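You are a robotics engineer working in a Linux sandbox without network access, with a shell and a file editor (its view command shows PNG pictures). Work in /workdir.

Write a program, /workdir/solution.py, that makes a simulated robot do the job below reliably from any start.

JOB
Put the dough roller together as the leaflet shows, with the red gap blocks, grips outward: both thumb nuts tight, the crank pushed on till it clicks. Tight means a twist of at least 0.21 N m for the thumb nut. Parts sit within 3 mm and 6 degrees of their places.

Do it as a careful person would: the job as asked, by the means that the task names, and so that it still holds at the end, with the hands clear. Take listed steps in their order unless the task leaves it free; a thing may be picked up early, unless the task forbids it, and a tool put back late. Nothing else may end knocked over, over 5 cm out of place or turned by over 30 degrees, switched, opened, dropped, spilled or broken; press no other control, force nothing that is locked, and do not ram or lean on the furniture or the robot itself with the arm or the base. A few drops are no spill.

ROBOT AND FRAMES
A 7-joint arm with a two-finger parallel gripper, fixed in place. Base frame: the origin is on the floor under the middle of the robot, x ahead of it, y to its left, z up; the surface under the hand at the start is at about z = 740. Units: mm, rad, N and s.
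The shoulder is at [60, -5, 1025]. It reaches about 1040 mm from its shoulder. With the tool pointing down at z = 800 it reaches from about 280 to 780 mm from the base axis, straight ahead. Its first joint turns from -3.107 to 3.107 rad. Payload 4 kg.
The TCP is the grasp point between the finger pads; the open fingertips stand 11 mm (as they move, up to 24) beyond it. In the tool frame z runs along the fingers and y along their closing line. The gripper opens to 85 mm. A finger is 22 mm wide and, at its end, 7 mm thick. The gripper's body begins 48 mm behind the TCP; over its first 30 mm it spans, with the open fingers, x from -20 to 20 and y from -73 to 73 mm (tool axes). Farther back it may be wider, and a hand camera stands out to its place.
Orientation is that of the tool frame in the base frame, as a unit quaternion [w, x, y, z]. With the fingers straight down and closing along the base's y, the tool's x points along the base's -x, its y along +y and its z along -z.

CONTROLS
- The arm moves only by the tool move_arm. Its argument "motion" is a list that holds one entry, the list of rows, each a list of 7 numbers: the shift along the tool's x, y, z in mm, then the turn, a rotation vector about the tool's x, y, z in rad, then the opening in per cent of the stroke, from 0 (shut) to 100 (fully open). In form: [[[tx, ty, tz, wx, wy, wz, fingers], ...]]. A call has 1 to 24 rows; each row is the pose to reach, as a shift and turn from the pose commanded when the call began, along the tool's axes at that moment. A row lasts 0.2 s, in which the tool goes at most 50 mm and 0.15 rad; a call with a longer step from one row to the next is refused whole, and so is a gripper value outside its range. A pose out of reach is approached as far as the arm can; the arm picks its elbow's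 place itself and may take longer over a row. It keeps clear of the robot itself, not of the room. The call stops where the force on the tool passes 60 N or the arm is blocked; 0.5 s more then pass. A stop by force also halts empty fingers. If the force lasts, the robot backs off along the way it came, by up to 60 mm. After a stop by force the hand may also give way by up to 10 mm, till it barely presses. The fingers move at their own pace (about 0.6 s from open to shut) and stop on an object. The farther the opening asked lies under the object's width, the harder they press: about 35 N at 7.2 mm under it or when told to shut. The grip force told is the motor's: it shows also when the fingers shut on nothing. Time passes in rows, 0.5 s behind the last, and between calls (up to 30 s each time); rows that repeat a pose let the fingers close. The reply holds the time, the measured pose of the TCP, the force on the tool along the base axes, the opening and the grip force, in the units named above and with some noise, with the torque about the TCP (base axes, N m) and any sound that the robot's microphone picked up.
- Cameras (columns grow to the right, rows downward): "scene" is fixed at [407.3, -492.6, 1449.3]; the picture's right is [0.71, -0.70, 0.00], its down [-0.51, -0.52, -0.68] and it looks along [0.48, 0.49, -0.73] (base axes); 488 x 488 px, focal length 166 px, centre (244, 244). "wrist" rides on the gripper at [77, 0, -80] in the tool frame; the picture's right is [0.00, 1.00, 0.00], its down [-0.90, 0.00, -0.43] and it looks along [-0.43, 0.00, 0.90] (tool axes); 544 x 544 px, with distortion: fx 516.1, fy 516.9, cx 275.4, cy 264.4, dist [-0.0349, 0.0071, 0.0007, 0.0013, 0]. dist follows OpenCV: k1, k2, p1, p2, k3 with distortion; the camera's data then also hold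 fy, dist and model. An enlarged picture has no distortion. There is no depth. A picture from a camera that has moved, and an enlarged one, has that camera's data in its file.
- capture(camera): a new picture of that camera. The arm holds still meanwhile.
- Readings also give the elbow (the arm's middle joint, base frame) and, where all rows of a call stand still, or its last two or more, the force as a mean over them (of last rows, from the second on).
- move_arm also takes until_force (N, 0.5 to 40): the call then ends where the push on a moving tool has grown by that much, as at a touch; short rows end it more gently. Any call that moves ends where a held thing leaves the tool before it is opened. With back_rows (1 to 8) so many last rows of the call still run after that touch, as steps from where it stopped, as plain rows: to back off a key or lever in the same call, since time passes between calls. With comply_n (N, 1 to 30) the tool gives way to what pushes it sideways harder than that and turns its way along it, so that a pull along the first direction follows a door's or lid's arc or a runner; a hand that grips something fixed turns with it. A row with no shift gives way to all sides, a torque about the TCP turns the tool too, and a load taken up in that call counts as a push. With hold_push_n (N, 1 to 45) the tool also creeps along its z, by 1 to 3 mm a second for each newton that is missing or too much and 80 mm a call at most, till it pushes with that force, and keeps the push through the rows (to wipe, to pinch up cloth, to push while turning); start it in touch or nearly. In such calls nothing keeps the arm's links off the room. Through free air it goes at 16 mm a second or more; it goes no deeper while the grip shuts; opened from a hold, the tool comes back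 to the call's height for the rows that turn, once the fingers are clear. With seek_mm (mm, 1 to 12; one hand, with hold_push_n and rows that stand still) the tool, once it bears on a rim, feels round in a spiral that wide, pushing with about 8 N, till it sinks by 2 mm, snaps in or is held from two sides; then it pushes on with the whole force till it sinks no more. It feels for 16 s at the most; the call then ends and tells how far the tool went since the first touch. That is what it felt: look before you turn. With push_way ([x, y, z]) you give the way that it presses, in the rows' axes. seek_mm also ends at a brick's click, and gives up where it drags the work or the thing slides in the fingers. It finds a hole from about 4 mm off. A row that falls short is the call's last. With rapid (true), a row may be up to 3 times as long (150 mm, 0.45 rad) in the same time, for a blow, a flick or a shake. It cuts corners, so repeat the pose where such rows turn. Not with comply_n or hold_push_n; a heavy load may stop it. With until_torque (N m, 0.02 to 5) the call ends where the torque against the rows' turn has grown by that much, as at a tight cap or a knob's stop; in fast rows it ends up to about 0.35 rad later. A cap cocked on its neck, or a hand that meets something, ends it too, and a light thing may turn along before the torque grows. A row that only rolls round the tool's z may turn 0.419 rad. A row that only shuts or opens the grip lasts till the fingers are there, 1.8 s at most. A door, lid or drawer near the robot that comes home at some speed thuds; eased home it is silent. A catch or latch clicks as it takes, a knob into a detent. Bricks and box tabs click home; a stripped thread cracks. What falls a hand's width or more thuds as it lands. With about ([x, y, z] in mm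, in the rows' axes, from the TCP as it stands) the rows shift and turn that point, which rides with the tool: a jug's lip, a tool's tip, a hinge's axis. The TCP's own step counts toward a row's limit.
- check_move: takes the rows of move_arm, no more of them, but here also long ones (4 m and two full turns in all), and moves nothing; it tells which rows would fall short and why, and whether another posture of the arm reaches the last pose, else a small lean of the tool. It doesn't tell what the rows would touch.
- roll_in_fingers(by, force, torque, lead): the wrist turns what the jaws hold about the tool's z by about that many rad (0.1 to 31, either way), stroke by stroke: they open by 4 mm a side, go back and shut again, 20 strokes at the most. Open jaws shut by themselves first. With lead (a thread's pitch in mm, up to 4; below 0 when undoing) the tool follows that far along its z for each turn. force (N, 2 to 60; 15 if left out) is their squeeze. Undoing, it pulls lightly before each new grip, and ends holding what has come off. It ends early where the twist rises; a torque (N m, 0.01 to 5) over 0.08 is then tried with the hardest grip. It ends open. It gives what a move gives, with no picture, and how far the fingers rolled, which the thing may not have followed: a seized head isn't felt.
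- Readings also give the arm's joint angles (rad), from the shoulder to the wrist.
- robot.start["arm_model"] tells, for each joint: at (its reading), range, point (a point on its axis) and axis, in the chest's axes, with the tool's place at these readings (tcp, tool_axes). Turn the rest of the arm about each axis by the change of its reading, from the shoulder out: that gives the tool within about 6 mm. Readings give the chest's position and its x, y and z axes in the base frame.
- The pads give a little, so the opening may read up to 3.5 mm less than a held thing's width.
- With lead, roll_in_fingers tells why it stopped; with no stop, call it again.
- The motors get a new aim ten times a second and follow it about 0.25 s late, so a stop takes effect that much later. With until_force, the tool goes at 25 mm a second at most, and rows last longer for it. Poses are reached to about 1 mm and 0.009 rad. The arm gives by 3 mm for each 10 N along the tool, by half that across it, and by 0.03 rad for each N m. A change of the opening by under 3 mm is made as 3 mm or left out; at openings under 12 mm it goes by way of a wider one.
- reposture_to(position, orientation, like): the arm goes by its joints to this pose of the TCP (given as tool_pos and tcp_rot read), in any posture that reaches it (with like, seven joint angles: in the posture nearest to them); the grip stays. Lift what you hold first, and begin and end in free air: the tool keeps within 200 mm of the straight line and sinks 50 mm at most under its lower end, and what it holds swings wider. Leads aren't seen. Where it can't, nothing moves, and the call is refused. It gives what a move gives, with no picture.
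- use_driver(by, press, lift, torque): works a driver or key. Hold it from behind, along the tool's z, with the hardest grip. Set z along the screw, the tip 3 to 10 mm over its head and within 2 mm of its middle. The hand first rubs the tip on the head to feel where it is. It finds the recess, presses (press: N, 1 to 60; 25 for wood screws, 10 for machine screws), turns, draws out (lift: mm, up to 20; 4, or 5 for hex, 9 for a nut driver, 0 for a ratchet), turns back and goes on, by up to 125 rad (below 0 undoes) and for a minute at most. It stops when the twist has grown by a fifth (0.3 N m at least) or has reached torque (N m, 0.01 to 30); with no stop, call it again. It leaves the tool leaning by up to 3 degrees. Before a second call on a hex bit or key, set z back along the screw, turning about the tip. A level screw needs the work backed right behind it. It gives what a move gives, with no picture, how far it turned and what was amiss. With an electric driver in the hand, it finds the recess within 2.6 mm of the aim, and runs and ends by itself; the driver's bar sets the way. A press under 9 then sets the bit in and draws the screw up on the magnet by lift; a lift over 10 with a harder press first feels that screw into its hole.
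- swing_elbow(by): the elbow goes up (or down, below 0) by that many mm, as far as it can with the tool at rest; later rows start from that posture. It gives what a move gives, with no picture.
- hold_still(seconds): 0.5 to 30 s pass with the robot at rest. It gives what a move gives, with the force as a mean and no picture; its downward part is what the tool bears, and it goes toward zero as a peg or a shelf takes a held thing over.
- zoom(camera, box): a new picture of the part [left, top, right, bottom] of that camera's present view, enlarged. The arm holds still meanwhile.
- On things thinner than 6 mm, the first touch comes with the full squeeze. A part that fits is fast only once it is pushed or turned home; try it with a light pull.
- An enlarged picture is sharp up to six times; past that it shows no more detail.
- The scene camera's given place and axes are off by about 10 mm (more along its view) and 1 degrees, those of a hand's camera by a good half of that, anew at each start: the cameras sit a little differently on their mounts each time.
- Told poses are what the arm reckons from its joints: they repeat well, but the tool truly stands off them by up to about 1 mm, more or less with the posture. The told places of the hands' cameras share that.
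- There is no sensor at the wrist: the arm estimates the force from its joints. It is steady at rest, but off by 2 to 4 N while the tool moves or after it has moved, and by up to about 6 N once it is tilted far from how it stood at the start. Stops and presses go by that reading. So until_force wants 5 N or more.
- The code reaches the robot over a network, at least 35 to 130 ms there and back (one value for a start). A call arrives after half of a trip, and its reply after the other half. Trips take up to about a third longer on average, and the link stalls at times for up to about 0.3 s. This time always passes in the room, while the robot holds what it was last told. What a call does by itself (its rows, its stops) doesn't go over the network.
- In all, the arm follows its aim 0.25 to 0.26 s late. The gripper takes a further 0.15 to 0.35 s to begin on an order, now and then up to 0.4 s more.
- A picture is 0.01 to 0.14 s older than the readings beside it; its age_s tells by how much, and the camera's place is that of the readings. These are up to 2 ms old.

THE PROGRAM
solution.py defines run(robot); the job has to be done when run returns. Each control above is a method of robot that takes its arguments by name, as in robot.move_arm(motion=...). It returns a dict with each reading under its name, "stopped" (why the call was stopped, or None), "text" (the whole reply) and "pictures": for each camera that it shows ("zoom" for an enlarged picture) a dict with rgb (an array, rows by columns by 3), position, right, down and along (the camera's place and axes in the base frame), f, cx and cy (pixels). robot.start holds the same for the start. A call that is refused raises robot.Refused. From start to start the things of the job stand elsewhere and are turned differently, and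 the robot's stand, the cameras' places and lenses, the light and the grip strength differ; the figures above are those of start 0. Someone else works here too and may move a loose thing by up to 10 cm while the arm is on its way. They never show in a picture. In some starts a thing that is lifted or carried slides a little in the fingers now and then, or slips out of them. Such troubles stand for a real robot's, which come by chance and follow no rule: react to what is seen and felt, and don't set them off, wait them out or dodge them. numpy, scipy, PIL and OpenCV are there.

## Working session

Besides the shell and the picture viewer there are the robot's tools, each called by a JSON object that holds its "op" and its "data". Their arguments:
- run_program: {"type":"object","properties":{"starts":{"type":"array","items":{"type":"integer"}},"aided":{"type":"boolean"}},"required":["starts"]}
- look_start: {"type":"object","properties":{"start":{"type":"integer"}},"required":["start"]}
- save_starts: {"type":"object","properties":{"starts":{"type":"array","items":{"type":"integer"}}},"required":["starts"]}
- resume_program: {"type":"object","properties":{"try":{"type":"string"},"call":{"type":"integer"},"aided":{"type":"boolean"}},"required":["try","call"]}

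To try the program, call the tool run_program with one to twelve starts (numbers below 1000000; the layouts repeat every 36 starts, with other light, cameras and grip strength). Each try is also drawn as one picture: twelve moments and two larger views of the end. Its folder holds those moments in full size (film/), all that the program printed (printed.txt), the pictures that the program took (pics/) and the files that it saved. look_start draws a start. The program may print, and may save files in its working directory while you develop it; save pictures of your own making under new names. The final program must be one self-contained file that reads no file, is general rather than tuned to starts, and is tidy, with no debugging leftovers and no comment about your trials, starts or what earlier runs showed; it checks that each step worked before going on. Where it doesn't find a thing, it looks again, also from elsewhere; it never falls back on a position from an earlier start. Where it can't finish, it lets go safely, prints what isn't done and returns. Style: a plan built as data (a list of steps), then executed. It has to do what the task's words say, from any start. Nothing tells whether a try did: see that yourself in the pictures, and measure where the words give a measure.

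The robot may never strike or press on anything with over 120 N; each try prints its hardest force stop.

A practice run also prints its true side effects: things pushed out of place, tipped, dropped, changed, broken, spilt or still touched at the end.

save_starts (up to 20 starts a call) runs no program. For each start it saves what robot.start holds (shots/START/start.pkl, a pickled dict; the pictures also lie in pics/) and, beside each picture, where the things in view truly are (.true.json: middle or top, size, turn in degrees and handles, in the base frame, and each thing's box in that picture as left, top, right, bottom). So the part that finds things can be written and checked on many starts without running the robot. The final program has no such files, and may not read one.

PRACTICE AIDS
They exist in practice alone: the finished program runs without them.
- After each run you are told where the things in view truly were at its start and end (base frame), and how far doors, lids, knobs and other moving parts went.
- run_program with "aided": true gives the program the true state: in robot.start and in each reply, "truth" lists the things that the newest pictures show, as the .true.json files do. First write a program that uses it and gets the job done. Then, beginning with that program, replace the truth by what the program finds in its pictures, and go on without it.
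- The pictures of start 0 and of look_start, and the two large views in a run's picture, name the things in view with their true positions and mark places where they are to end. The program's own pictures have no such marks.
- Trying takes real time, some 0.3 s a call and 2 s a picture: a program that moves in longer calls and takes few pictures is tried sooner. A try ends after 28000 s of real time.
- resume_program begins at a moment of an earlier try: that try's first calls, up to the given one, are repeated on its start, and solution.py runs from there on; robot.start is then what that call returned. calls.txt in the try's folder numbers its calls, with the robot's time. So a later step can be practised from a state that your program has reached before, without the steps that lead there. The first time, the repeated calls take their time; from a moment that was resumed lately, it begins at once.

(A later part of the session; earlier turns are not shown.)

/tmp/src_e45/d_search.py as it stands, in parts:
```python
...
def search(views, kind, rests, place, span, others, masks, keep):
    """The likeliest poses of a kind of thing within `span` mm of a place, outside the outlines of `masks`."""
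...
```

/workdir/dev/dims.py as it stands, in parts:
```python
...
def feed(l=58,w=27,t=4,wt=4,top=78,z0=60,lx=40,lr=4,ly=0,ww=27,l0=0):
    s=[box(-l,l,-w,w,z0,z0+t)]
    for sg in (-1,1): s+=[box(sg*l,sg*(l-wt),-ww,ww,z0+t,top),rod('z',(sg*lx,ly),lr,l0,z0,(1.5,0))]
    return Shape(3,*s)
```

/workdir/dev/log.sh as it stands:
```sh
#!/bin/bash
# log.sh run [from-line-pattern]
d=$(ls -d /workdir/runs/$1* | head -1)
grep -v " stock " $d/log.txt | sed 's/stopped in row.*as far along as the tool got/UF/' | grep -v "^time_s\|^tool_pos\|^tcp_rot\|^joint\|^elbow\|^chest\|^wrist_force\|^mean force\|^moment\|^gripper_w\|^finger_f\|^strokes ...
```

```bash
cd /workdir; for d in runs/031_*; do echo $d $(grep -c 'leant on\|was blocked' $d/replies.txt) $(grep -c TROUBLE $d/log.txt); done; W=200 dev/log.sh 031_start158 | awk '/feed table/{f=1} f' | grep -n "" | tail -150 | head -150
```

```text
runs/031_start131 0 3
runs/031_start152 0 0
runs/031_start158 0 8
runs/031_start160 0 0
runs/031_start166 0 0
runs/031_start171 0 2
runs/031_start172 0 1
runs/031_start174 0 2
runs/031_start175 0 0
runs/031_start176 0 1
runs/031_start177 0 3
runs/031_start179 0 0
1: 376   798s c61 STEP feed table into its sockets 
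2: 388   810s c63 inspect feed table 0.66 <479.4 -343.7 749.4 yaw89 tilt0>
3: 391   810s c64 plan feed table site 1 width 4.60 cost 0.28 2.24 2.49 lean 9.88 10.01 roll 38.72 -81.26 early 0 open 22.60 22.60 tries 0 8 chain 1
4: 396   819s c64 before grasp 0.71 [0.0 -0.1 -0.0 | 0.1 0.2 -0.2]
5: 400   825s c64 gripped 4.70 40.80 [-0.3 -1.4 1.0] [0.0 0.4 0.6 | -0.2 0.3 -0.2]
6: 401   829s c64 lifted 4.70 [-0.9 0.6 -1.3]
7: 408   836s c64 in hand 0.56 [-0.0 0.2 0.5 | 1.1 -0.1 0.7] or 0.74 SLID [-43.1 0.1 10.9 | 0.6 -30.4 0.4]
8: 408   836s c64 frame 0.65 [-0.4 0.5 0.1 | -0.0 0.0 -0.0]
9: 408   836s c64 new hold 3.79
10: 420   851s c65 in hand 0.78 [-0.1 0.0 -0.0 | 0.2 -0.7 -0.0] or 0.75
11: 420   851s c65 frame 0.33 [1.2 -0.2 -0.0 | -0.0 0.0 0.1]
12: 422   854s c65 fed in -3.07 [-1.9 -4.6 -1.7] None
13: 435   868s c66 frame 0.63 [0.6 -0.4 0.1 | -0.0 -0.0 0.2]
14: 435   868s c66 at seat? feed table 0.27 -3.16 6.29
15: 449   882s c66 frame 0.57 [0.0 -0.1 0.2 | -0.0 -0.0 -0.1]
16: 449   882s c66 at seat? feed table 0.22 -3.38 6.42
17: 458   890s c70 inspect feed table 0.75 <534.0 -37.4 757.1 yaw-10 tilt68>
18: 461   890s c71 plan feed table site 1 width 4.60 cost 0.00 6.59 5.20 lean 37.91 29.98 roll -61.98 108.69 early 0 open 22.60 22.60 tries 0 4 chain 1
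19: 464   896s c71 before grasp 0.78 [-0.2 -0.2 -0.2 | 0.4 -0.3 -0.3]
20: 468   903s c71 gripped 4.70 40.80 [-0.2 -3.4 3.0] [-0.4 -0.3 -0.6 | -0.3 -0.3 0.0]
21: 469   904s c71 lifted 4.70 [-0.6 -2.8 0.8]
22: 469   904s c72 TROUBLE the feed table can't be brought to its place <461.3 -111.7 826.8 yaw-100 tilt142>
23: 481   920s c76 inspect feed table 0.77 <529.5 -45.7 756.7 yaw-10 tilt68>
24: 484   920s c77 plan feed table site 1 width 4.60 cost 0.00 6.52 5.20 lean 37.53 29.98 roll -61.63 108.69 early 0 open 22.60 22.60 tries 0 4 chain 1
25: 489   930s c77 before grasp 0.87 [-0.2 -0.1 -0.1 | 0.1 -0.5 -0.3]
26: 493   936s c77 gripped 4.70 39.90 [0.2 -2.3 1.8] [0.3 -0.1 -0.5 | 0.4 0.1 -0.1]
27: 494   937s c77 lifted 4.70 [-1.0 -2.4 0.8]
28: 494   937s c78 TROUBLE the feed table can't be brought to its place <461.2 -109.5 829.0 yaw-101 tilt142>
29: 506   952s c82 inspect feed table 0.77 <529.4 -45.1 757.0 yaw169 tilt68>
30: 746   952s c197 TROUBLE no way was found to carry the feed table <561.8 -70.8 923.6 yaw20 tilt180>
31: 754  1086s c199 inspect feed table 0.76 <529.1 -45.2 756.5 yaw-11 tilt67>
32: 994  1086s c300 TROUBLE no way was found to carry the feed table <532.0 -118.9 923.4 yaw-70 tilt180>
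33:1001  1204s c302 inspect feed table 0.76 <529.3 -45.2 756.7 yaw-11 tilt68>
34:1241  1204s c405 TROUBLE no way was found to carry the feed table <561.5 -70.7 923.7 yaw20 tilt180>
35:1248  1325s c408 inspect feed table 0.77 <529.4 -45.3 756.8 yaw-11 tilt68>
36:1488  1325s c515 TROUBLE no way was found to carry the feed table <532.8 -120.3 924.3 yaw-70 tilt180>
37:1495  1450s c518 inspect feed table 0.77 <529.2 -45.2 756.7 yaw-11 tilt67>
38:1735  1450s c622 TROUBLE no way was found to carry the feed table <561.6 -70.1 923.7 yaw20 tilt180>
39:1743  1573s c625 inspect feed table 0.74 <529.3 -45.3 756.7 yaw-11 tilt67>
40:1746  1573s c626 plan feed table site 1 width 4.60 cost 0.00 6.51 5.20 lean 37.47 29.98 roll -62.19 108.69 early 0 open 22.60 22.60 tries 0 4 chain 1
41:1750  1580s c626 before grasp 0.86 [-0.2 -0.1 -0.1 | 0.1 -0.5 -0.4]
42:1754  1586s c626 gripped 4.70 40.40 [-0.3 -2.1 3.4] [0.2 -0.3 0.2 | 0.0 -0.2 -0.0]
43:1755  1588s c626 lifted 4.70 [0.2 -2.5 -0.2]
44:1755  1588s c627 TROUBLE the feed table can't be brought to its place <459.3 -108.8 829.3 yaw-101 tilt143>
```

```bash
cd /workdir && W=230 dev/log.sh 031_start174 | awk '/STEP feed table/{f=1} f'; ls runs/031_start158 | tr '\n' ' '; for d in 131 171 172 176 177; do echo == $d; W=200 dev/log.sh 031_start$d | grep -B2 -A1 TROUBLE; done
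```

```text
 391   852s c90 STEP feed table into its sockets 
 402   864s c93 inspect feed table 0.61 <439.6 -367.1 768.6 yaw161 tilt82>
 409   864s c95 plan feed table site 1 width 4.60 cost 0.00 10.48 23.27 lean 52.12 29.96 roll -101.48 -156.35 early 0 open 22.60 22.60 tries 2 34 chain 1
 416   877s c95 before grasp 0.68 [-0.1 0.4 -0.2 | -0.5 -0.3 0.3]
 420   884s c95 gripped 5.00 34.40 [-1.9 0.6 0.6] [-0.3 0.1 -0.9 | 0.4 0.0 -0.3]
 421   885s c95 lifted 4.70 [-1.5 1.0 -1.4]
 431   898s c95 in hand 0.56 [-0.5 -0.0 -0.4 | 0.0 0.5 -0.2] or 0.63
 431   898s c95 frame 0.69 [1.9 1.2 -0.0 | 0.0 0.0 -0.1]
 433   902s c95 fed in 4.80 [-0.7 -0.5 1.2] UF
 434   902s c95 fed in 4.44 [-2.9 -1.9 7.8] None
 442   913s c95 twisted [20.5 10.1 25.0 99.2 -13.8 27.2 -143.0]
 443   921s c95 reposture 45 [1.7 9.9 2.2 98.7 -1.1 26.3 0.7]
 451   929s c96 frame 0.60 [-1.5 -0.9 -0.1 | 0.0 -0.0 0.1]
 451   929s c96 at seat? feed table 0.17 4.60 2.24
 461   938s c118 inspect feed table 0.56 <552.5 -16.8 779.7 yaw-76 tilt99>
 464   938s c119 plan feed table site 9 width 4.60 cost 0.00 3.57 3.16 lean 10.00 21.50 roll 13.80 53.24 early 2 open 22.60 22.60 tries 0 35 chain 2
 467   964s c119 before grasp 0.64 [0.4 -0.6 0.0 | -0.4 0.7 0.5]
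 471   970s c119 gripped 4.70 33.70 [-2.3 -0.8 -0.2] [0.8 0.4 -0.0 | -0.2 -0.0 0.1]
 472   972s c119 lifted 4.70 [-1.6 0.1 -1.8]
 479   979s c119 in hand 0.73 [-0.2 0.1 0.8 | -0.3 -0.8 -0.0] or 0.73
 480   982s c120 fed in -0.86 [-0.3 -0.2 -0.4] UF
 491   994s c123 inspect feed table 0.65 <377.2 -406.9 743.3 yaw-81 tilt68>
 494   994s c123 plan feed table site 1 width 4.60 cost 0.25 9.22 3.59 lean 47.73 19.97 roll -81.31 20.37 early 0 open 22.60 22.60 tries 0 20 chain 1
 498  1001s c123 before grasp 0.79 [-0.1 0.1 -0.1 | 0.3 -0.3 -0.5]
 502  1008s c123 gripped 5.00 33.60 [-1.0 0.6 0.2] [0.2 -0.4 -0.0 | 0.1 0.2 0.2]
 503  1010s c123 lifted 4.70 [-1.2 -1.7 -2.6]
 506  1013s c124 TROUBLE stopped in row 6: the held thing left the tool <340.9 -293.8 838.1 yaw-124 tilt139>
 515  1026s c124 twisted [-2.7 10.4 -2.8 98.2 0.4 26.7 -55.6]
 516  1030s c124 reposture 45 [-0.3 10.0 -0.2 98.6 0.0 26.3 0.2]
 527  1043s c147 inspect feed table 0.59 <433.5 -338.0 753.6 yaw-64 tilt77>
 562  1090s c166 plan feed table site 9 width 4.60 cost 0.10 3.29 2.02 lean 7.18 1.50 roll 79.90 64.93 early 2 open 22.60 22.60 tries 15 63 chain 2
 569  1118s c166 before grasp 0.56 [0.0 0.1 0.0 | -0.1 -0.0 -0.2]
 573  1125s c166 gripped 4.70 33.80 [-2.7 0.6 2.3] [-0.1 0.5 0.3 | -0.1 -0.1 -0.2]
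 574  1126s c166 lifted 4.70 [0.2 0.7 -1.3]
 582  1133s c166 in hand 0.72 [-0.5 0.1 0.1 | -0.3 -0.3 0.0] or 0.72
 583  1136s c166 fed in -1.41 [0.5 1.5 1.8] UF
 597  1150s c169 inspect feed table 0.64 <376.8 -407.3 742.0 yaw99 tilt68>
 600  1150s c170 plan feed table site 1 width 4.60 cost 0.25 9.25 3.59 lean 47.66 19.97 roll -81.69 20.37 early 0 open 22.60 22.60 tries 0 20 chain 1
 605  1159s c170 before grasp 0.63 [-0.1 -0.0 -0.0 | 0.3 -0.1 -0.0]
 609  1166s c170 gripped 5.00 33.90 [0.1 1.5 1.1] [0.1 -0.7 -0.1 | -0.4 0.1 -0.0]
 610  1167s c170 lifted 4.70 [-0.1 0.6 -2.0]
 619  1178s c170 in hand 0.62 [-0.1 -0.0 -0.1 | -0.1 0.3 0.0] or 0.74 SLID [-10.0 -0.0 -1.6 | -0.2 -8.9 0.0]
 619  1178s c170 frame 0.25 [-1.1 -1.6 -0.0 | 0.0 0.0 -0.1]
 619  1178s c170 new hold 16.70
 624  1182s c171 in hand 0.77 [-0.1 0.0 0.3 | -0.1 -0.1 0.5] or 0.79
 624  1182s c171 frame 0.16 [0.7 -1.1 0.0 | -0.0 0.0 0.3]
 626  1185s c171 fed in 15.11 [0.1 -1.1 2.8] UF
 628  1186s c171 in hand 0.72 [0.1 0.0 -0.1 | 0.4 0.1 0.2] or 0.73
 630  1188s c171 fed in 14.82 [-0.1 -0.3 0.2] UF
 632  1189s c171 in hand 0.72 [0.2 -0.0 -0.2 | -0.1 -0.3 -0.1] or 0.73
 634  1192s c171 fed in 15.08 [1.1 0.7 1.8] UF
 636  1193s c172 in hand 0.80 [-0.1 -0.0 -0.1 | -0.3 0.5 -0.0] or 0.78
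 638  1196s c172 fed in 15.63 [-2.0 -0.5 2.7] UF
 640  1197s c172 in hand 0.72 [-0.0 0.0 0.1 | 0.4 0.1 0.0] or 0.73
 642  1200s c172 fed in 15.05 [-2.7 0.1 2.1] UF
 644  1200s c172 in hand 0.70 [-0.0 -0.0 0.1 | -0.1 -0.1 0.0] or 0.74
 646  1203s c172 fed in 15.01 [-1.9 -0.8 0.9] UF
 648  1204s c173 in hand 0.71 [-0.0 0.0 -0.1 | 0.1 0.3 0.1] or 0.74
 650  1207s c173 fed in 14.87 [-0.2 -1.0 2.1] UF
 652  1208s c173 in hand 0.70 [0.1 -0.0 -0.0 | -0.1 -0.3 -0.0] or 0.73
 654  1211s c173 fed in -0.92 [3.8 2.0 0.8] None
 667  1225s c173 frame 0.74 [0.4 -0.0 0.3 | 0.0 -0.0 -0.0]
 667  1225s c173 at seat? feed table 0.27 -1.17 5.69
 684  1244s c174 frame 0.67 [0.1 0.0 0.2 | 0.0 -0.0 -0.0]
 684  1244s c174 at seat? feed table 0.21 -1.37 5.55
 694  1254s c194 inspect feed table 0.33 <539.8 -26.0 755.4 yaw96 tilt66>
 741  1320s c215 find again feed table 0.70 <455.3 -25.8 818.3 yaw99 tilt180>
 750  1348s c217 inspect feed table 0.70 <455.0 -27.3 817.9 yaw-81 tilt180>
 753  1348s c218 plan feed table site 27 width 8 cost 34.00 3.00 2.01 lean 0.33 0.00 roll 7.29 63.71 early 2 open 26 26 tries 0 108 chain 3
 757  1355s c218 before grasp 0.79 [0.1 -0.5 0.1 | -0.4 0.1 0.1]
 761  1362s c218 gripped 7.90 35.80 [-0.8 -2.1 1.4] [0.1 0.2 -0.4 | -0.0 -0.0 0.2]
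 762  1363s c218 lifted 7.90 [-0.8 -1.9 -1.8]
 770  1372s c219 in hand 0.75 [-0.5 0.1 -0.4 | -0.3 0.1 0.0] or 0.74
 771  1374s c219 fed in -1.98 [-1.1 -0.4 1.0] UF
 785  1388s c221 inspect feed table 0.70 <341.4 -413.4 816.9 yaw99 tilt180>
 788  1388s c221 plan feed table site 18 width 8 cost 34.00 12.72 4.25 lean 60.17 30.00 roll 98.53 53.57 early 2 open 26 26 tries 0 77 chain 2
 795  1400s c222 before grasp 0.68 [0.3 -0.3 0.2 | 0.1 -0.7 0.1]
 799  1408s c222 gripped 7.90 36.40 [-1.0 -0.9 -0.8] [0.4 -0.6 1.0 | -0.1 -0.3 -0.1]
 800  1409s c222 lifted 7.90 [0.0 -1.0 -2.1]
 809  1418s c222 in hand 0.60 [0.4 0.3 0.3 | -0.4 -0.7 -0.0] or 0.57
 810  1421s c222 fed in -2.37 [-1.3 1.0 0.4] UF
 825  1437s c225 inspect feed table 0.64 <379.8 -407.3 766.9 yaw-81 tilt90>
 828  1437s c225 plan feed table site 1 width 4.60 cost 1.05 16.12 7.73 lean 69.79 20.03 roll 108.14 -159.26 early 0 open 22.60 22.60 tries 0 20 chain 1
 837  1452s c225 before grasp 0.69 [0.2 -0.3 0.0 | 0.4 -0.6 0.5]
 841  1458s c225 gripped 4.70 33.60 [-1.6 0.4 0.9] [0.1 -0.2 0.3 | -0.0 -0.2 0.4]
 842  1460s c225 lifted 5.00 [1.1 0.9 -2.4]
 854  1475s c226 in hand 0.57 [0.2 0.3 -0.6 | 1.4 -0.2 0.3] or 0.68 SLID [-51.5 0.1 3.6 | 0.5 -35.7 0.3]
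 854  1475s c226 frame 0.66 [0.2 0.7 -0.0 | 0.0 0.0 0.0]
 854  1475s c226 new hold 8.08
 865  1486s c227 in hand 0.77 [-0.1 0.0 -0.0 | 0.1 0.2 0.4] or 0.77
 865  1486s c227 frame 0.30 [0.7 -0.0 0.0 | -0.0 -0.0 0.8]
 867  1489s c227 fed in -2.44 [-1.6 0.2 -0.6] None
 879  1502s c227 frame 0.64 [-0.3 -0.9 -0.0 | 0.0 -0.0 0.1]
 879  1502s c227 at seat? feed table 0.32 -2.41 1.37
 890  1512s c227 frame 0.65 [0.2 0.0 -0.0 | -0.0 -0.0 -0.0]
 890  1512s c228 at seat? feed table 0.21 -2.37 1.22
 900  1522s c236 inspect feed table 0.68 <499.1 -25.6 742.5 yaw94 tilt38>
 924  1548s c245 plan feed table site 31 width 4.60 cost 0.37 3.37 2.86 lean 12.17 18.50 roll -0.94 -55.96 early 2 open 22.60 22.60 tries 0 51 chain 2
 928  1561s c245 before grasp 0.78 [-0.4 -0.3 -0.1 | 0.6 -0.3 -0.2]
 932  1568s c245 gripped 5.00 34.10 [-0.2 1.0 3.1] [0.7 0.1 0.2 | 0.1 0.1 0.2]
 933  1570s c245 lifted 4.70 [-0.1 0.3 -1.9]
 942  1580s c246 in hand 0.65 [-1.1 0.0 0.1 | -0.1 -0.2 0.0] or 0.82 SLID [6.3 -0.0 24.9 | -0.3 18.2 0.1]
 942  1580s c246 new hold 5.37
 947  1583s c246 in hand 0.65 [0.1 0.0 -0.1 | 0.2 -0.2 -0.0] or 0.70
 948  1586s c246 fed in -5.00 [-1.7 -0.2 3.0] UF
calls.txt film film.png hand.pkl log.txt ov0063.jpg ov0069.jpg ov0078.jpg ov0092.jpg ov0100.jpg ov0105.jpg ov0108.jpg ov0112.jpg ov0121.jpg ov0134.jpg ov0142.jpg ov0151.jpg ov0155.jpg ov0159.jpg ov0173.jpg ov0185.jpg ov0193.jpg ov0201.jpg ov0205.jpg ov0209.jpg ov0220.jpg ov0233.jpg ov0241.jpg ov0247.jpg ov0250.jpg ov0255.jpg ov0262.jpg ov0274.jpg ov0282.jpg ov0286.jpg ov0290.jpg ov0296.jpg ov0303.jpg ov0315.jpg ov0328.jpg ov0332.jpg ov0336.jpg ov0341.jpg ov0347.jpg ov0359.jpg ov0371.jpg ov0376.jpg ov0382.jpg ov0388.jpg ov0396.jpg ov0408.jpg ov0420.jpg ov0430.jpg ov0435.jpg ov0441.jpg ov0449.jpg ov0453.jpg ov0458.jpg ov0464.jpg ov0477.jpg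 ov0481.jpg ov0489.jpg ov0502.jpg ov0506.jpg ov0749.jpg ov0754.jpg ov0997.jpg ov1001.jpg ov1244.jpg ov1248.jpg ov1491.jpg ov1495.jpg ov1738.jpg ov1743.jpg ov1750.jpg pics printed.txt replies.txt solution.py state0059.pkl state0105.pkl state0151.pkl state0201.pkl state0247.pkl state0286.pkl state0332.pkl state0376.pkl views.pkl == 131
 118   169s c44 before grasp 0.87 [-0.2 -0.4 0.3 | 0.1 -0.1 0.1]
 122   175s c44 gripped 13.90 34.80 [-0.1 0.5 0.8] [0.2 -0.6 0.5 | 0.5 -0.1 -0.2]
 123   177s c44 TROUBLE the red block didn't come along <617.6 94.4 808.1 yaw10 tilt160>
 134   188s c46 inspect red block 0.81 <603.1 91.3 753.1 yaw8 tilt41>
--
 437   696s c68 before grasp 0.53 [-0.3 0.1 0.1 | -0.0 -0.1 0.0]
 441   704s c68 gripped 0.00 28.10 [-0.1 -1.1 2.4] [0.7 0.7 -0.1 | 0.2 -0.2 0.0]
 444   708s c68 TROUBLE the fingers missed the thumb nut <439.2 282.8 823.1 yaw46 tilt179>
 455   717s c71 inspect thumb nut 0.01 <449.5 269.9 753.4 yaw-86 tilt80>
--
 520   784s c77 gripped 29.90 34.40 [-1.5 -0.9 0.4] [-0.1 -0.5 0.1 | 0.1 -0.2 -0.2]
 521   785s c77 lifted 29.90 [-1.2 -1.3 0.5]
 524   788s c77 TROUBLE stopped in row 5: the held thing left the tool <526.8 215.6 802.1 yaw6 tilt179>
 534   799s c79 inspect thumb nut 0.05 <501.7 242.1 756.3 yaw41 tilt44>
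== 171
  85   121s c38 gripped 35.60 30.60 [-0.5 1.5 -0.1] [0.1 0.6 -0.3 | -0.3 0.4 0.3]
  86   122s c38 lifted 35.60 [1.7 0.9 -6.3]
  89   125s c38 TROUBLE stopped in row 5: the held thing left the tool <697.3 -271.8 868.9 yaw-91 tilt175>
 100   137s c39 inspect steel roller 0.66 <713.5 -278.4 767.2 yaw90 tilt5>
--
 273   330s c55 gripped 35.60 31.00 [0.2 1.4 0.6] [-0.0 0.2 0.1 | -0.1 0.1 0.2]
 274   331s c55 lifted 35.60 [-0.2 -1.4 -2.9]
 277   334s c55 TROUBLE stopped in row 5: the held thing left the tool <645.0 -264.6 868.3 yaw-92 tilt180>
 287   344s c56 inspect wooden roller 0.70 <634.7 -282.3 766.7 yaw93 tilt0>
== 172
 431   832s c62 gripped 5.20 28.00 [1.7 0.0 -1.4] [-0.4 0.6 0.1 | 0.1 -0.2 -0.3]
 432   833s c62 lifted 4.80 [1.0 0.2 -3.9]
 442   844s c62 TROUBLE the feed table has slipped out <605.2 -39.1 868.0 yaw-15 tilt160>
 453   855s c63 frame 0.57 [0.1 0.0 0.5 | -0.0 0.0 0.2]
== 176
 495   980s c86 frame 0.63 [0.9 -1.1 0.1 | 0.0 0.0 0.1]
 495   980s c86 new hold 7.07
 495   980s c86 TROUBLE the feed table can't be brought to its place <629.9 22.7 865.1 yaw121 tilt125>
 506   994s c87 in hand 0.41 [-0.0 0.1 0.1 | 0.8 0.4 -0.3] or 0.54 SLID [12.7 0.3 -0.2 | 0.3 18.1 -0.0]
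== 177
 161   211s c50 plan red block site 1 width 14 cost 0.00 4.49 4.06 lean 10.50 10.06 roll 115.02 20.85 early 0 open 32 32 tries 0 6 chain 1
 171   226s c50 before grasp 0.01 [0.0 0.0 0.0 | -0.0 -0.0 0.0]
 171   226s c50 TROUBLE the red block is no longer where it was <513.6 287.2 840.8 yaw152 tilt169>
 178   231s c60 inspect red block 0.11 <565.0 258.4 760.1 yaw74 tilt39>
--
 380   462s c75 gripped 29.30 37.20 [1.3 0.7 0.2] [-0.4 0.7 0.3 | 0.0 -0.1 0.1]
 381   464s c75 lifted 29.30 [1.7 -0.3 -2.0]
 384   466s c75 TROUBLE stopped in row 3: the held thing left the tool <623.5 47.4 810.3 yaw18 tilt179>
 395   478s c78 inspect thumb nut 0.49 <645.9 65.5 748.0 yaw-142 tilt44>
 424   501s c81 plan thumb nut site 1 width 29.50 cost 17.00 12.85 2.32 lean 36.75 0.25 roll -85.16 -30.88 early 0 open 47.50 47.50 tries 0 8 chain 1
 432   514s c81 before grasp 0.14 [0.1 -0.0 0.0 | 0.0 0.0 -0.0]
 432   514s c81 TROUBLE the thumb nut is no longer where it was <617.2 103.9 821.8 yaw-61 tilt143>
 441   523s c82 inspect thumb nut 0.80 <642.0 73.9 750.8 yaw-14 tilt0>
```

View /workdir/runs/031_start158/film.png

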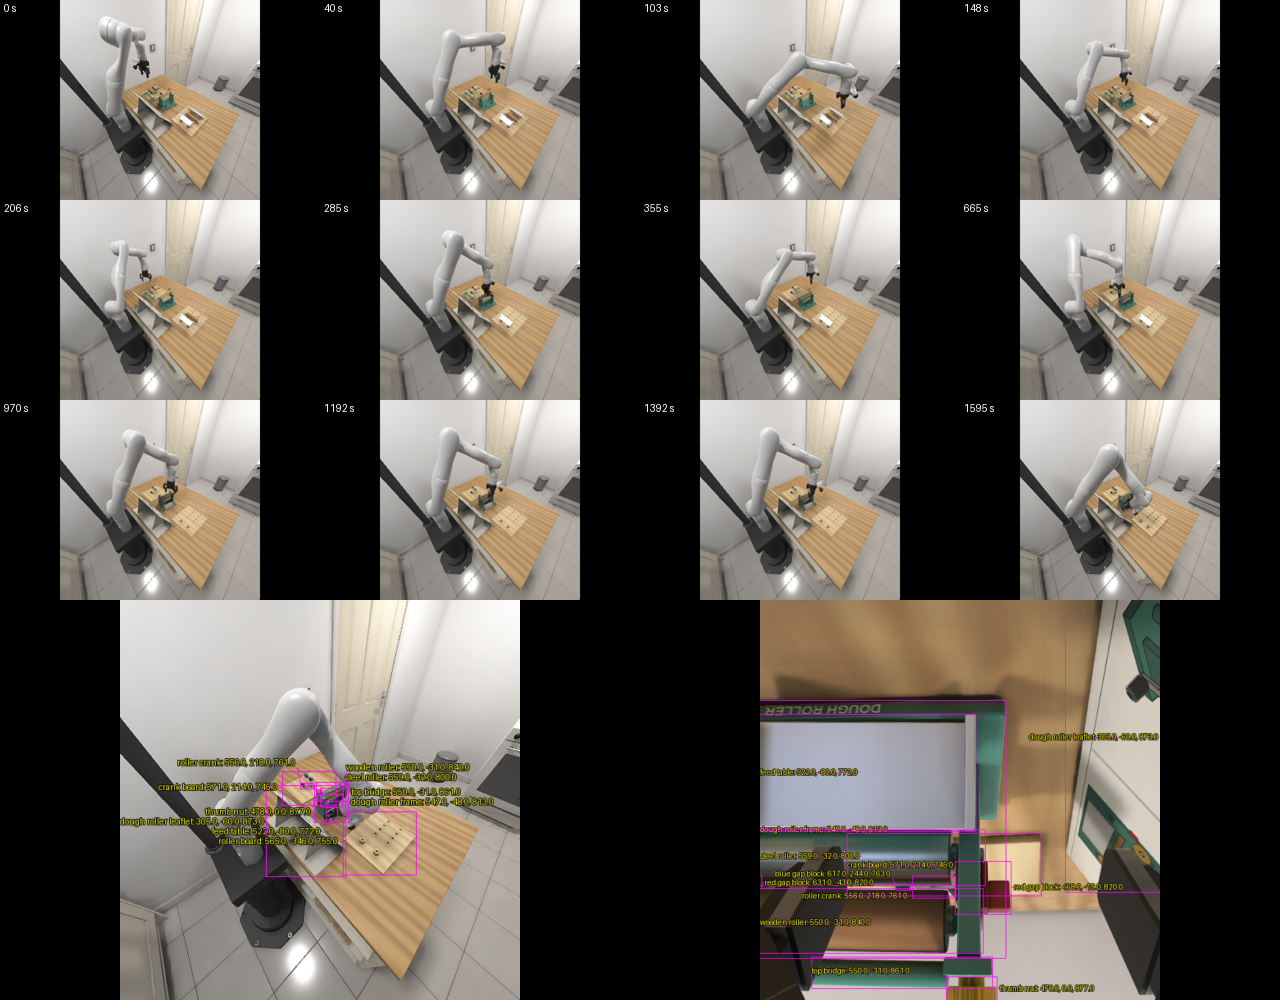

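View /workdir/runs/031_start174/film.png

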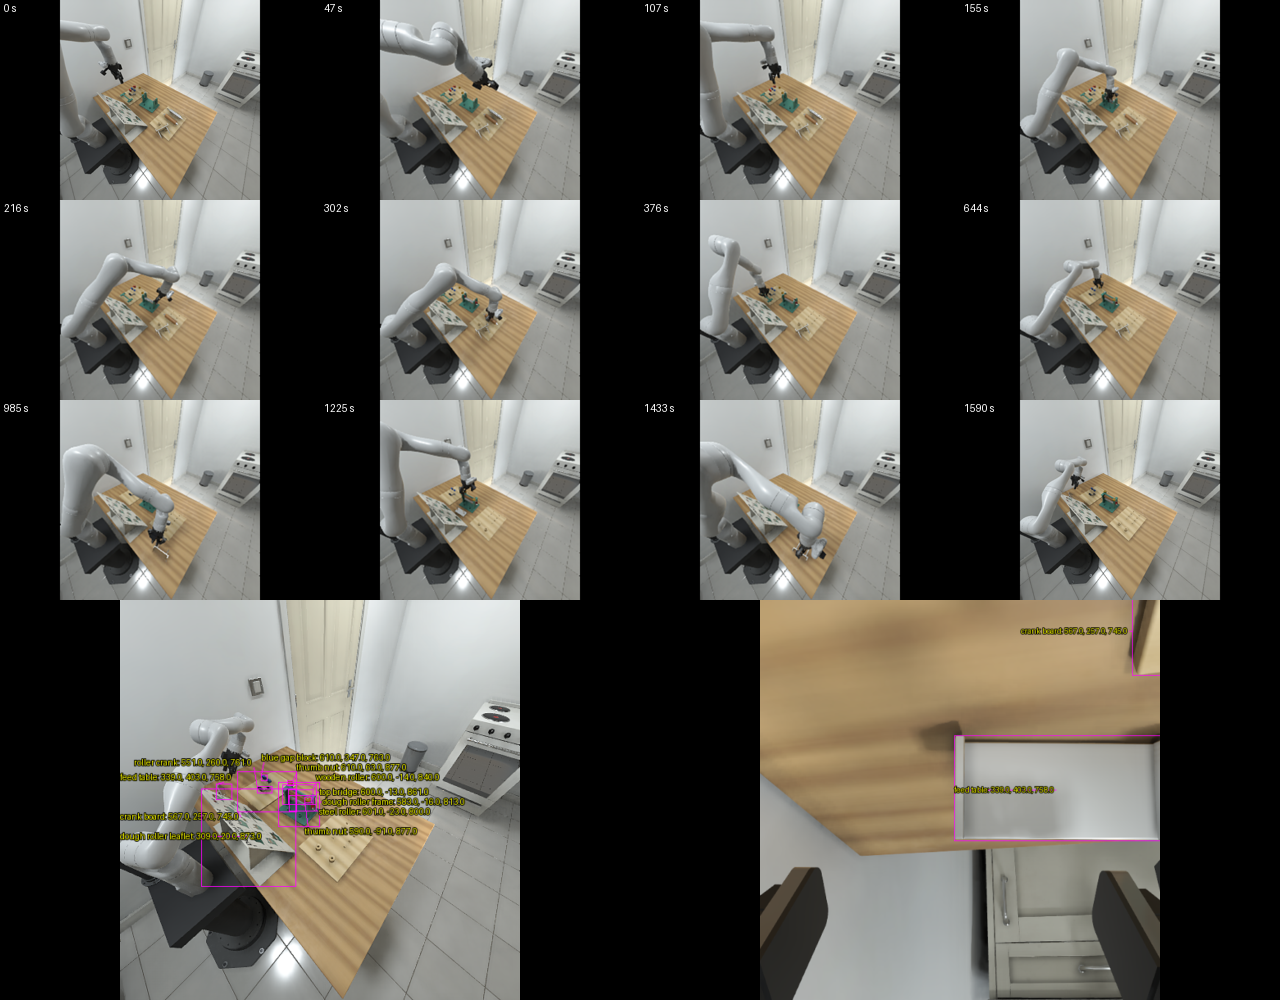

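```bash
cd /workdir && cat dev/mont.py dev/hooks.py dev/plan.py dev/ed.py; ls runs/031_start174 | tr '\n' ' '; python dev/mont.py /tmp/m1.png 3 520 runs/031_start158/ov0408.jpg runs/031_start158/ov0420.jpg runs/031_start174/ov0431.jpg runs/031_start174/ov0619.jpg runs/031_start174/ov0854.jpg runs/031_start174/ov0865.jpg
```

```text
import sys, numpy as np, cv2
# mont.py out cols size [r] files
out=sys.argv[1]; cols=int(sys.argv[2]); size=int(sys.argv[3]); fs=sys.argv[4:]
rot=fs[0]=='r'
if rot: fs=fs[1:]
ims=[]
for f in fs:
    im=cv2.imread(f)
    if rot: im=im[::-1,::-1].copy()
    im=cv2.resize(im,(size,size),interpolation=cv2.INTER_AREA if size<im.shape[0] else cv2.INTER_CUBIC)
    lab=f.split('/'); lab=(lab[-3][-8:] if len(lab)>2 else '')+' '+lab[-1][:-4]
    cv2.putText(im,lab,(3,14),0,0.45,(255,0,255),1); ims.append(im)
while len(ims)%cols: ims.append(np.zeros_like(ims[0]))
cv2.imwrite(out,np.vstack([np.hstack(ims[i:i+cols]) for i in range(0,len(ims),cols)]))


# ---- dev hooks
import pickle as _pickle, time as _time, traceback as _tb
_LOG=[]; _IMS=[]; _VIEWS=[]; _N=[0,0.0]
np.set_printoptions(precision=2,suppress=True,linewidth=250)
def _f(a):
    if isinstance(a,np.ndarray) and a.shape==(4,4): return f'<{a[0,3]:.1f} {a[1,3]:.1f} {a[2,3]:.1f} yaw{heading(a[:3,0]):.0f} tilt{angle(a[:3,2],Z):.0f}>'
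    if isinstance(a,np.ndarray) and a.shape==(6,): return '['+' '.join(f'{v:.1f}' for v in a[:3])+' | '+' '.join(f'{v:.1f}' for v in np.degrees(a[3:]))+']'
    if isinstance(a,np.ndarray): return '['+' '.join(f'{v:.1f}' for v in a.ravel())+']'
    if isinstance(a,float): return f'{a:.2f}'
    return str(a)
def note(*a):
    _LOG.append(f'{_N[0]:4d} {_N[1]:5.0f}s c{_time.process_time():.0f} '+' '.join(_f(x) for x in a))
def show(views,things,others=()):
    for v in views:
        im=np.ascontiguousarray(v.rgb).copy()
        for k,(shape,T) in enumerate(things):
            m=Match(v,shape,T,[o for o in others if o[0] is not shape or np.abs(o[1]-T).max()>8],1)
            for p in m.pixels: cv2.circle(im,tuple(np.round(p*8).astype(int)),7,(255,0,255) if k==0 else (255,255,0),-1,cv2.LINE_AA,3)
        cv2.imwrite(f'ov{v.call:04d}.jpg',im[:,:,::-1])
def keep(w,left):
    note('STEP',left[0].title, w.bench.ends if len(left)==len(PLAN) else '')
    _pickle.dump(dict(left=len(left),top=np.packbits(w.bench.top),mount=w.camera.mount,table=w.camera.table,cam=(w.camera.on_tool,w.camera.f,w.camera.centre,w.camera.size),things=[(t.name,t.pose,t.seat) for t in w.bench.things]),open(f'state{_N[0]:04d}.pkl','wb'))
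def restore(w,left):
    if not _STATE: return False
    import base64; s=_pickle.loads(base64.b64decode(_STATE))
    del left[:len(left)-s['left']]
    w.bench.set_top(np.unpackbits(s['top'])[:GRID[...,0].size].reshape(GRID.shape[:2])>0)
    w.camera.mount[:]=s['mount']; w.camera.table[:]=s['table']; w.camera.on_tool,w.camera.f,w.camera.centre,w.camera.size=s['cam']
    for n,T,seat in [(n.replace("bosses","cradles"),T,q) for n,T,q in s["things"]]:
        t=Thing(KINDS[n],T); t.seat=seat; t.fast=seat is not None and n in('crank','thumb nut'); w.bench.things.append(t)
    w.arm.asked=min(w.arm.opening,STROKE)
    return True
_look=Scout.look
def _look2(self,*a,**k):
    v=_look(self,*a,**k); v.call=_N[0]
    return v
Scout.look=_look2
_vinit=View.__init__
def _vinit2(self,picture,camera,tool,opening):
    _vinit(self,picture,camera,tool,opening)
    _VIEWS.append(dict(call=_N[0],pic={**picture,'rgb':cv2.imencode('.png',np.ascontiguousarray(picture['rgb']))[1]},tool=tool,opening=opening))
View.__init__=_vinit2
class _Spy:
    def __init__(s,r):
        s._r=r; s.start=r.start; s.Refused=r.Refused; s.calls=[]; s.truth=None
        if _STATE:
            s.start=dict(r.start); s.start.setdefault('pictures',{})
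            if 'tool_pos' not in s.start: s.start=r.hold_still(seconds=0.5)
            s.start={**s.start,'pictures':{'wrist':dict(right=X,down=Y,along=Z,position=X,f=1,cx=1,cy=1,rgb=[0]),'scene':dict(position=[0,0,3000])}}
    def __getattr__(s,n):
        f=getattr(s._r,n)
        def g(**k):
            try: r=f(**k)
            except s.Refused as e:
                note('REFUSED',n,e); raise
            _N[0]+=1; _N[1]=r.get('time_s',_N[1]); s.truth=r.get('truth')
            s.calls.append(f"{_N[0]} {n} { {a:b for a,b in k.items() if a!='motion'} } {r['text'] if n!='zoom' else ''}".replace('\n',' | '))
            if 'heard' in r['text']: note('SOUND',[l for l in r['text'].split('\n') if 'heard' in l])
            return r
        return g
_run=run
def run(robot):
    spy=_Spy(robot)
    try: _run(spy)
    except Exception:
        note('CRASH',_tb.format_exc()); print(_tb.format_exc()[-600:])
    finally:
        open('log.txt','w').write('\n'.join(_LOG)+'\n'); open('replies.txt','w').write('\n'.join(spy.calls)+'\n'); _pickle.dump(_VIEWS,open('views.pkl','wb'))
_HAND=[]
_ml=Carrier.measure_load
def _ml2(self,view):
    before=self.load[1].copy(); truth=getattr(self.robot,'truth',None)
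    _ml(self,view)
    th=self.load[0]; e=dict(call=view.call,name=th.name,before=before,after=self.load[1].copy(),others=[(t.name,t.pose.copy()) for t in self.bench.things if t is not th],truth=truth)
    if truth:
        c=min(truth['things'] if isinstance(truth,dict) else truth,key=lambda t:np.linalg.norm(np.array(t.get('centre',[0,0,0]))-th.middle))
        note('   truth',c['name'],'err',(np.array(c['centre'])-th.middle)@view.tool[:3,:3],'nominal',(np.array(c['centre'])-apply(view.tool@before,th.shape.middle))@view.tool[:3,:3],'tilt',c.get('tilt'),angle(th.pose[:3,2],Z))
        s=self.robot.start['pictures']['scene']; l=apply(inv(told_pose(s)),th.middle); p=s['f']*l[:2]/l[2]+[s['cx'],s['cy']]
        z=self.robot.zoom(camera='scene',box=[*(p-40),*(p+40)])['pictures']['zoom']; e['scene']={**z,'rgb':cv2.imencode('.png',np.ascontiguousarray(z['rgb']))[1]}
    _HAND.append(e); _pickle.dump(_HAND,open('hand.pkl','wb'))
Carrier.measure_load=_ml2
import sys; sys.path.insert(0,'/workdir/dev')
from data import *
G=src(); globals().update(G)
def bench_of(f):
    s=pickle.load(open(f,'rb')); b=Bench([0,0,3000])
    b.set_top(np.unpackbits(s['top'])[:GRID[...,0].size].reshape(GRID.shape[:2])>0)
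    for n,T,seat in [(n.replace("bosses","cradles"),T,q) for n,T,q in s["things"]]:
        t=Thing(KINDS[n],T); t.seat=seat; b.things.append(t)
    return b
def worker(b):
    w=Fitter.__new__(Fitter); w.bench=b; w.load=None; return w
def sub(f,a,b,n=1):
    f='/workdir/src/'+f; s=open(f).read(); assert a in s,(f,a); open(f,'w').write(s.replace(a,b,n))
def cut(f,a,b,new):
    f='/workdir/src/'+f; s=open(f).read(); i=s.index(a); j=s.index(b,i) if b else len(s); open(f,'w').write(s[:i]+new+s[j:])
calls.txt film film.png hand.pkl log.txt ov0059.jpg ov0066.jpg ov0076.jpg ov0091.jpg ov0100.jpg ov0105.jpg ov0110.jpg ov0114.jpg ov0122.jpg ov0137.jpg ov0145.jpg ov0150.jpg ov0155.jpg ov0160.jpg ov0168.jpg ov0180.jpg ov0188.jpg ov0195.jpg ov0200.jpg ov0205.jpg ov0214.jpg ov0226.jpg ov0234.jpg ov0238.jpg ov0243.jpg ov0247.jpg ov0256.jpg ov0269.jpg ov0273.jpg ov0280.jpg ov0296.jpg ov0304.jpg ov0308.jpg ov0311.jpg ov0315.jpg ov0321.jpg ov0332.jpg ov0345.jpg ov0350.jpg ov0354.jpg ov0358.jpg ov0365.jpg ov0376.jpg ov0387.jpg ov0391.jpg ov0397.jpg ov0402.jpg ov0416.jpg ov0431.jpg ov0446.jpg ov0451.jpg ov0455.jpg ov0461.jpg ov0467.jpg ov0479.jpg ov0486.jpg ov0491.jpg ov0498.jpg ov0521.jpg ov0527.jpg ov0569.jpg ov0582.jpg ov0590.jpg ov0597.jpg ov0605.jpg ov0619.jpg ov0624.jpg ov0660.jpg ov0667.jpg ov0673.jpg ov0684.jpg ov0745.jpg ov0750.jpg ov0757.jpg ov0770.jpg ov0777.jpg ov0785.jpg ov0795.jpg ov0809.jpg ov0817.jpg ov0825.jpg ov0837.jpg ov0854.jpg ov0865.jpg ov0873.jpg ov0879.jpg ov0885.jpg ov0890.jpg ov0894.jpg ov0900.jpg ov0928.jpg ov0942.jpg ov0947.jpg pics printed.txt replies.txt solution.py state0055.pkl state0105.pkl state0150.pkl state0195.pkl state0238.pkl state0308.pkl state0350.pkl state0391.pkl views.pkl 
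```

View /tmp/m1.png

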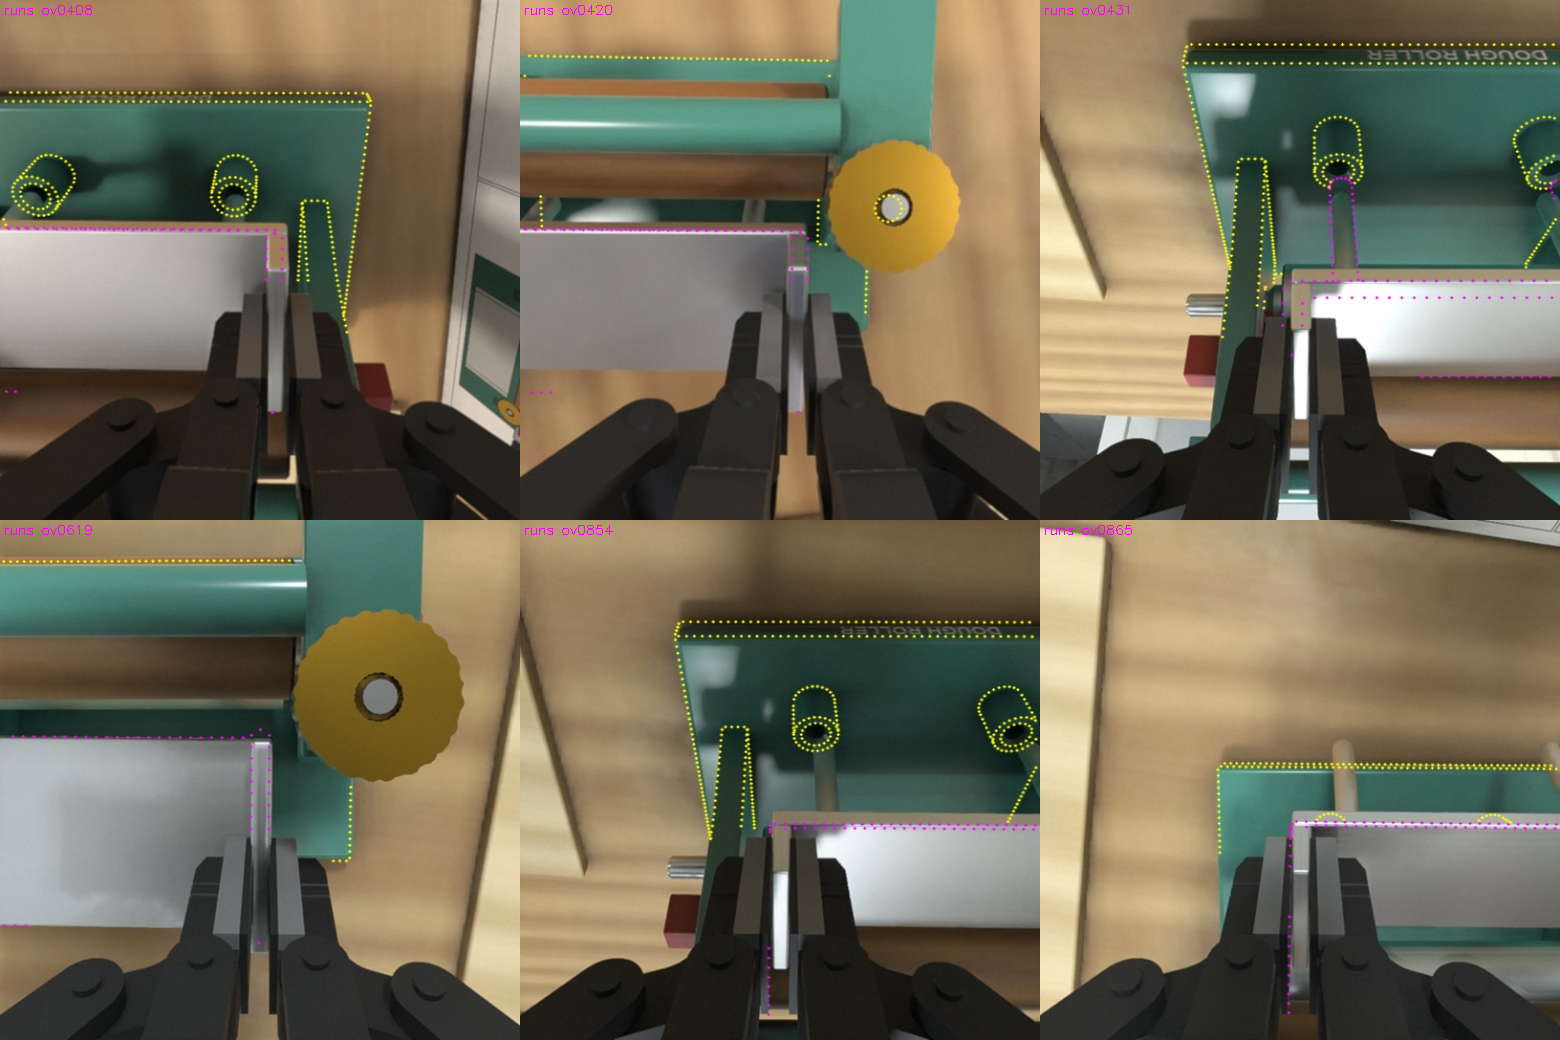

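```bash
cd /workdir && for d in runs/02[3-8]_* runs/03*; do [ -f $d/log.txt ] || continue; W=200 dev/log.sh $(basename $d) | awk -v n=$(basename $d) '/STEP feed table/{f=1;next} /STEP/{f=0} f && /in hand|fed in|at seat|TROUBLE/{ $2="";$3=""; s=s"\n   "$0 } END{print n s}' ; done > /tmp/feed.txt; wc /tmp/feed.txt; python - <<'E'
import re
for blk in re.split(r'\n(?=\d{3}_)',open('/tmp/feed.txt').read()):
    L=blk.split('\n'); out=[]
    for l in L[1:]:
        if 'in hand' in l:
            m=re.search(r'(\d+)\s+in hand (\S+) \[(.*?)\] or (\S+)( SLID \[(.*?)\])?',l)
            v=m[6].replace('|','').split() if m[6] else None
            out.append(f'h{m[2][1:]}/{m[4][1:]}'+(f' S({m[1]}:{v[0]},{v[2]},{v[4]})' if v else ''))
        elif 'fed in' in l:
            m=re.search(r'fed in (\S+) \[(.*?)\] (\S+)',l); out.append(f'f{m[1]}{m[3][0]}')
        elif 'at seat' in l: out.append('@'+l.split('table')[1].split()[0][1:])
        elif l.strip(): out.append('T')
    print(L[0].replace('_start','/'),' '.join(out)[:170])
E
```

```text
  344  3300 17458 /tmp/feed.txt
023/116 h.74/.74 f-0.76U h.80/.80 f0.49N @.72
023/130 h.82/.76 f-0.95N @.69
023/89 T T T T T T T T T
023/90 h.39/.44 f5.55U h.57/.79 S(435:15.8,6.1,12.7) f-0.75N @.74
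023/91 
023/92 T T T T T T T T T
023/93 h.81/.83 f0.43N @.73
023/95 h.65/.66 f-1.69U h.83/.83 f-0.06N @.72
023/96 h.65/.77 S(340:3.1,1.6,1.8) f0.74N @.77
023/97 h.75/.79 f-0.22N @.78
024/100 h.75/.75 f0.04N @.80
024/101 h.81/.81 f-1.51N @.79
024/102 h.83/.86 f-0.88N @.70
024/130 h.76/.71 f-2.64N @.83
024/89 h.64/.79 S(393:-4.8,3.0,-2.7) f0.27N @.81
024/91 h.81/.78 f0.47N @.51 @.51
024/92 T h.67/.69 f-2.01U h.54/.72 S(402:-2.6,8.2,-1.7) h.74/.76 f-5.84U h.84/.79 f1.01N @.78
024/93 h.80/.81 f1.07N @.71
024/98 h.78/.74 f1.82U @.65
024/99 h.64/.80 S(385:-36.7,3.5,-27.0) T
025/98 
026/98 
027/101 
028/103 h.71/.77 f0.64U @.63
028/105 h.83/.80 f1.09N @.72
028/106 h.74/.81 f0.26N @.74
028/107 h.76/.76 f0.60U @.76
028/111 h.79/.79 f0.32N @.75
028/114 T T h.75/.80 f-0.06N @.69
028/115 T h.79/.78 f0.28N @.77
028/120 h.70/.71 f-0.81U h.69/.84 S(357:-4.8,1.8,-6.6) h.84/.85 f16.40U h.82/.85 f16.29U h.80/.85 f16.62U h.81/.85 f0.17N @.24 @.23 h.67/.66 f1.10U @.74
028/121 h.76/.83 f1.11N @.63
028/123 h.88/.88 f-0.10N @.65
028/133 h.77/.81 f2.24U @.74
028/98 h.76/.78 f0.20N @.72
030/103 h.72/.79 f1.33N @.66
030/108 h.83/.83 f0.09N @.72
030/109 h.83/.83 f-1.69U h.85/.79 f-0.33N @.72
030/110 h.74/.83 S(672:-30.4,14.3,-17.7) h.79/.85 f-3.31N @.23 @.18 h.57/.81 S(777:-0.1,6.2,0.4) h.78/.78 f-1.73U h.83/.85 f-2.24U T h.75/.74 f-0.50N @.76
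030/112 T h.81/.82 f0.05N @.82
030/113 h.85/.85 f0.03N @.77
030/114 h.82/.83 f-0.23N @.77
030/117 h.46/.46 f-1.18U h.82/.84 f-0.12N @.76
030/118 T h.82/.83 f0.64U @.72
030/119 h.76/.80 f-0.93N @.78
030/131 
030/137 h.71/.84 S(458:-4.5,1.4,-2.2) f-0.50N @.77
031/131 h.75/.81 f-1.47N @.72
031/152 h.76/.76 f-1.16U h.80/.75 f-0.30N @.77
031/158 h.56/.74 S(408:-43.1,10.9,-30.4) h.78/.75 f-3.07N @.27 @.22 T T T T T T T T
031/160 h.82/.78 f-0.44N @.78
031/166 h.80/.82 f-0.54N @.68
031/171 h.75/.83 S(546:-6.0,15.0,0.0) h.71/.76 f-0.83N @.81
031/172 h.52/.64 S(396:-5.8,12.0,0.4) h.64/.63 f-11.88N T @.70
031/174 h.56/.63 f4.80U f4.44N @.17 h.73/.73 f-0.86U T h.72/.72 f-1.41U h.62/.74 S(619:-10.0,-1.6,-8.9) h.77/.79 f15.11U h.72/.73 f14.82U h.72/.73 f15.08U h.80/.78 f15.63U h.72/.
031/175 h.76/.83 f0.06N @.76
031/176 h.41/.62 S(485:-24.9,23.5,-17.5) h.54/.64 S(490:9.0,1.2,12.1) h.46/.54 S(495:-6.2,-5.9,-12.4) T h.41/.54 S(506:12.7,-0.2,18.1) h.64/.68 f-10.61N h.43/.53 S(543:-12.3,19.8
031/177 h.75/.73 f0.93N @.79
031/179 h.72/.75 f-0.24N @.74
```

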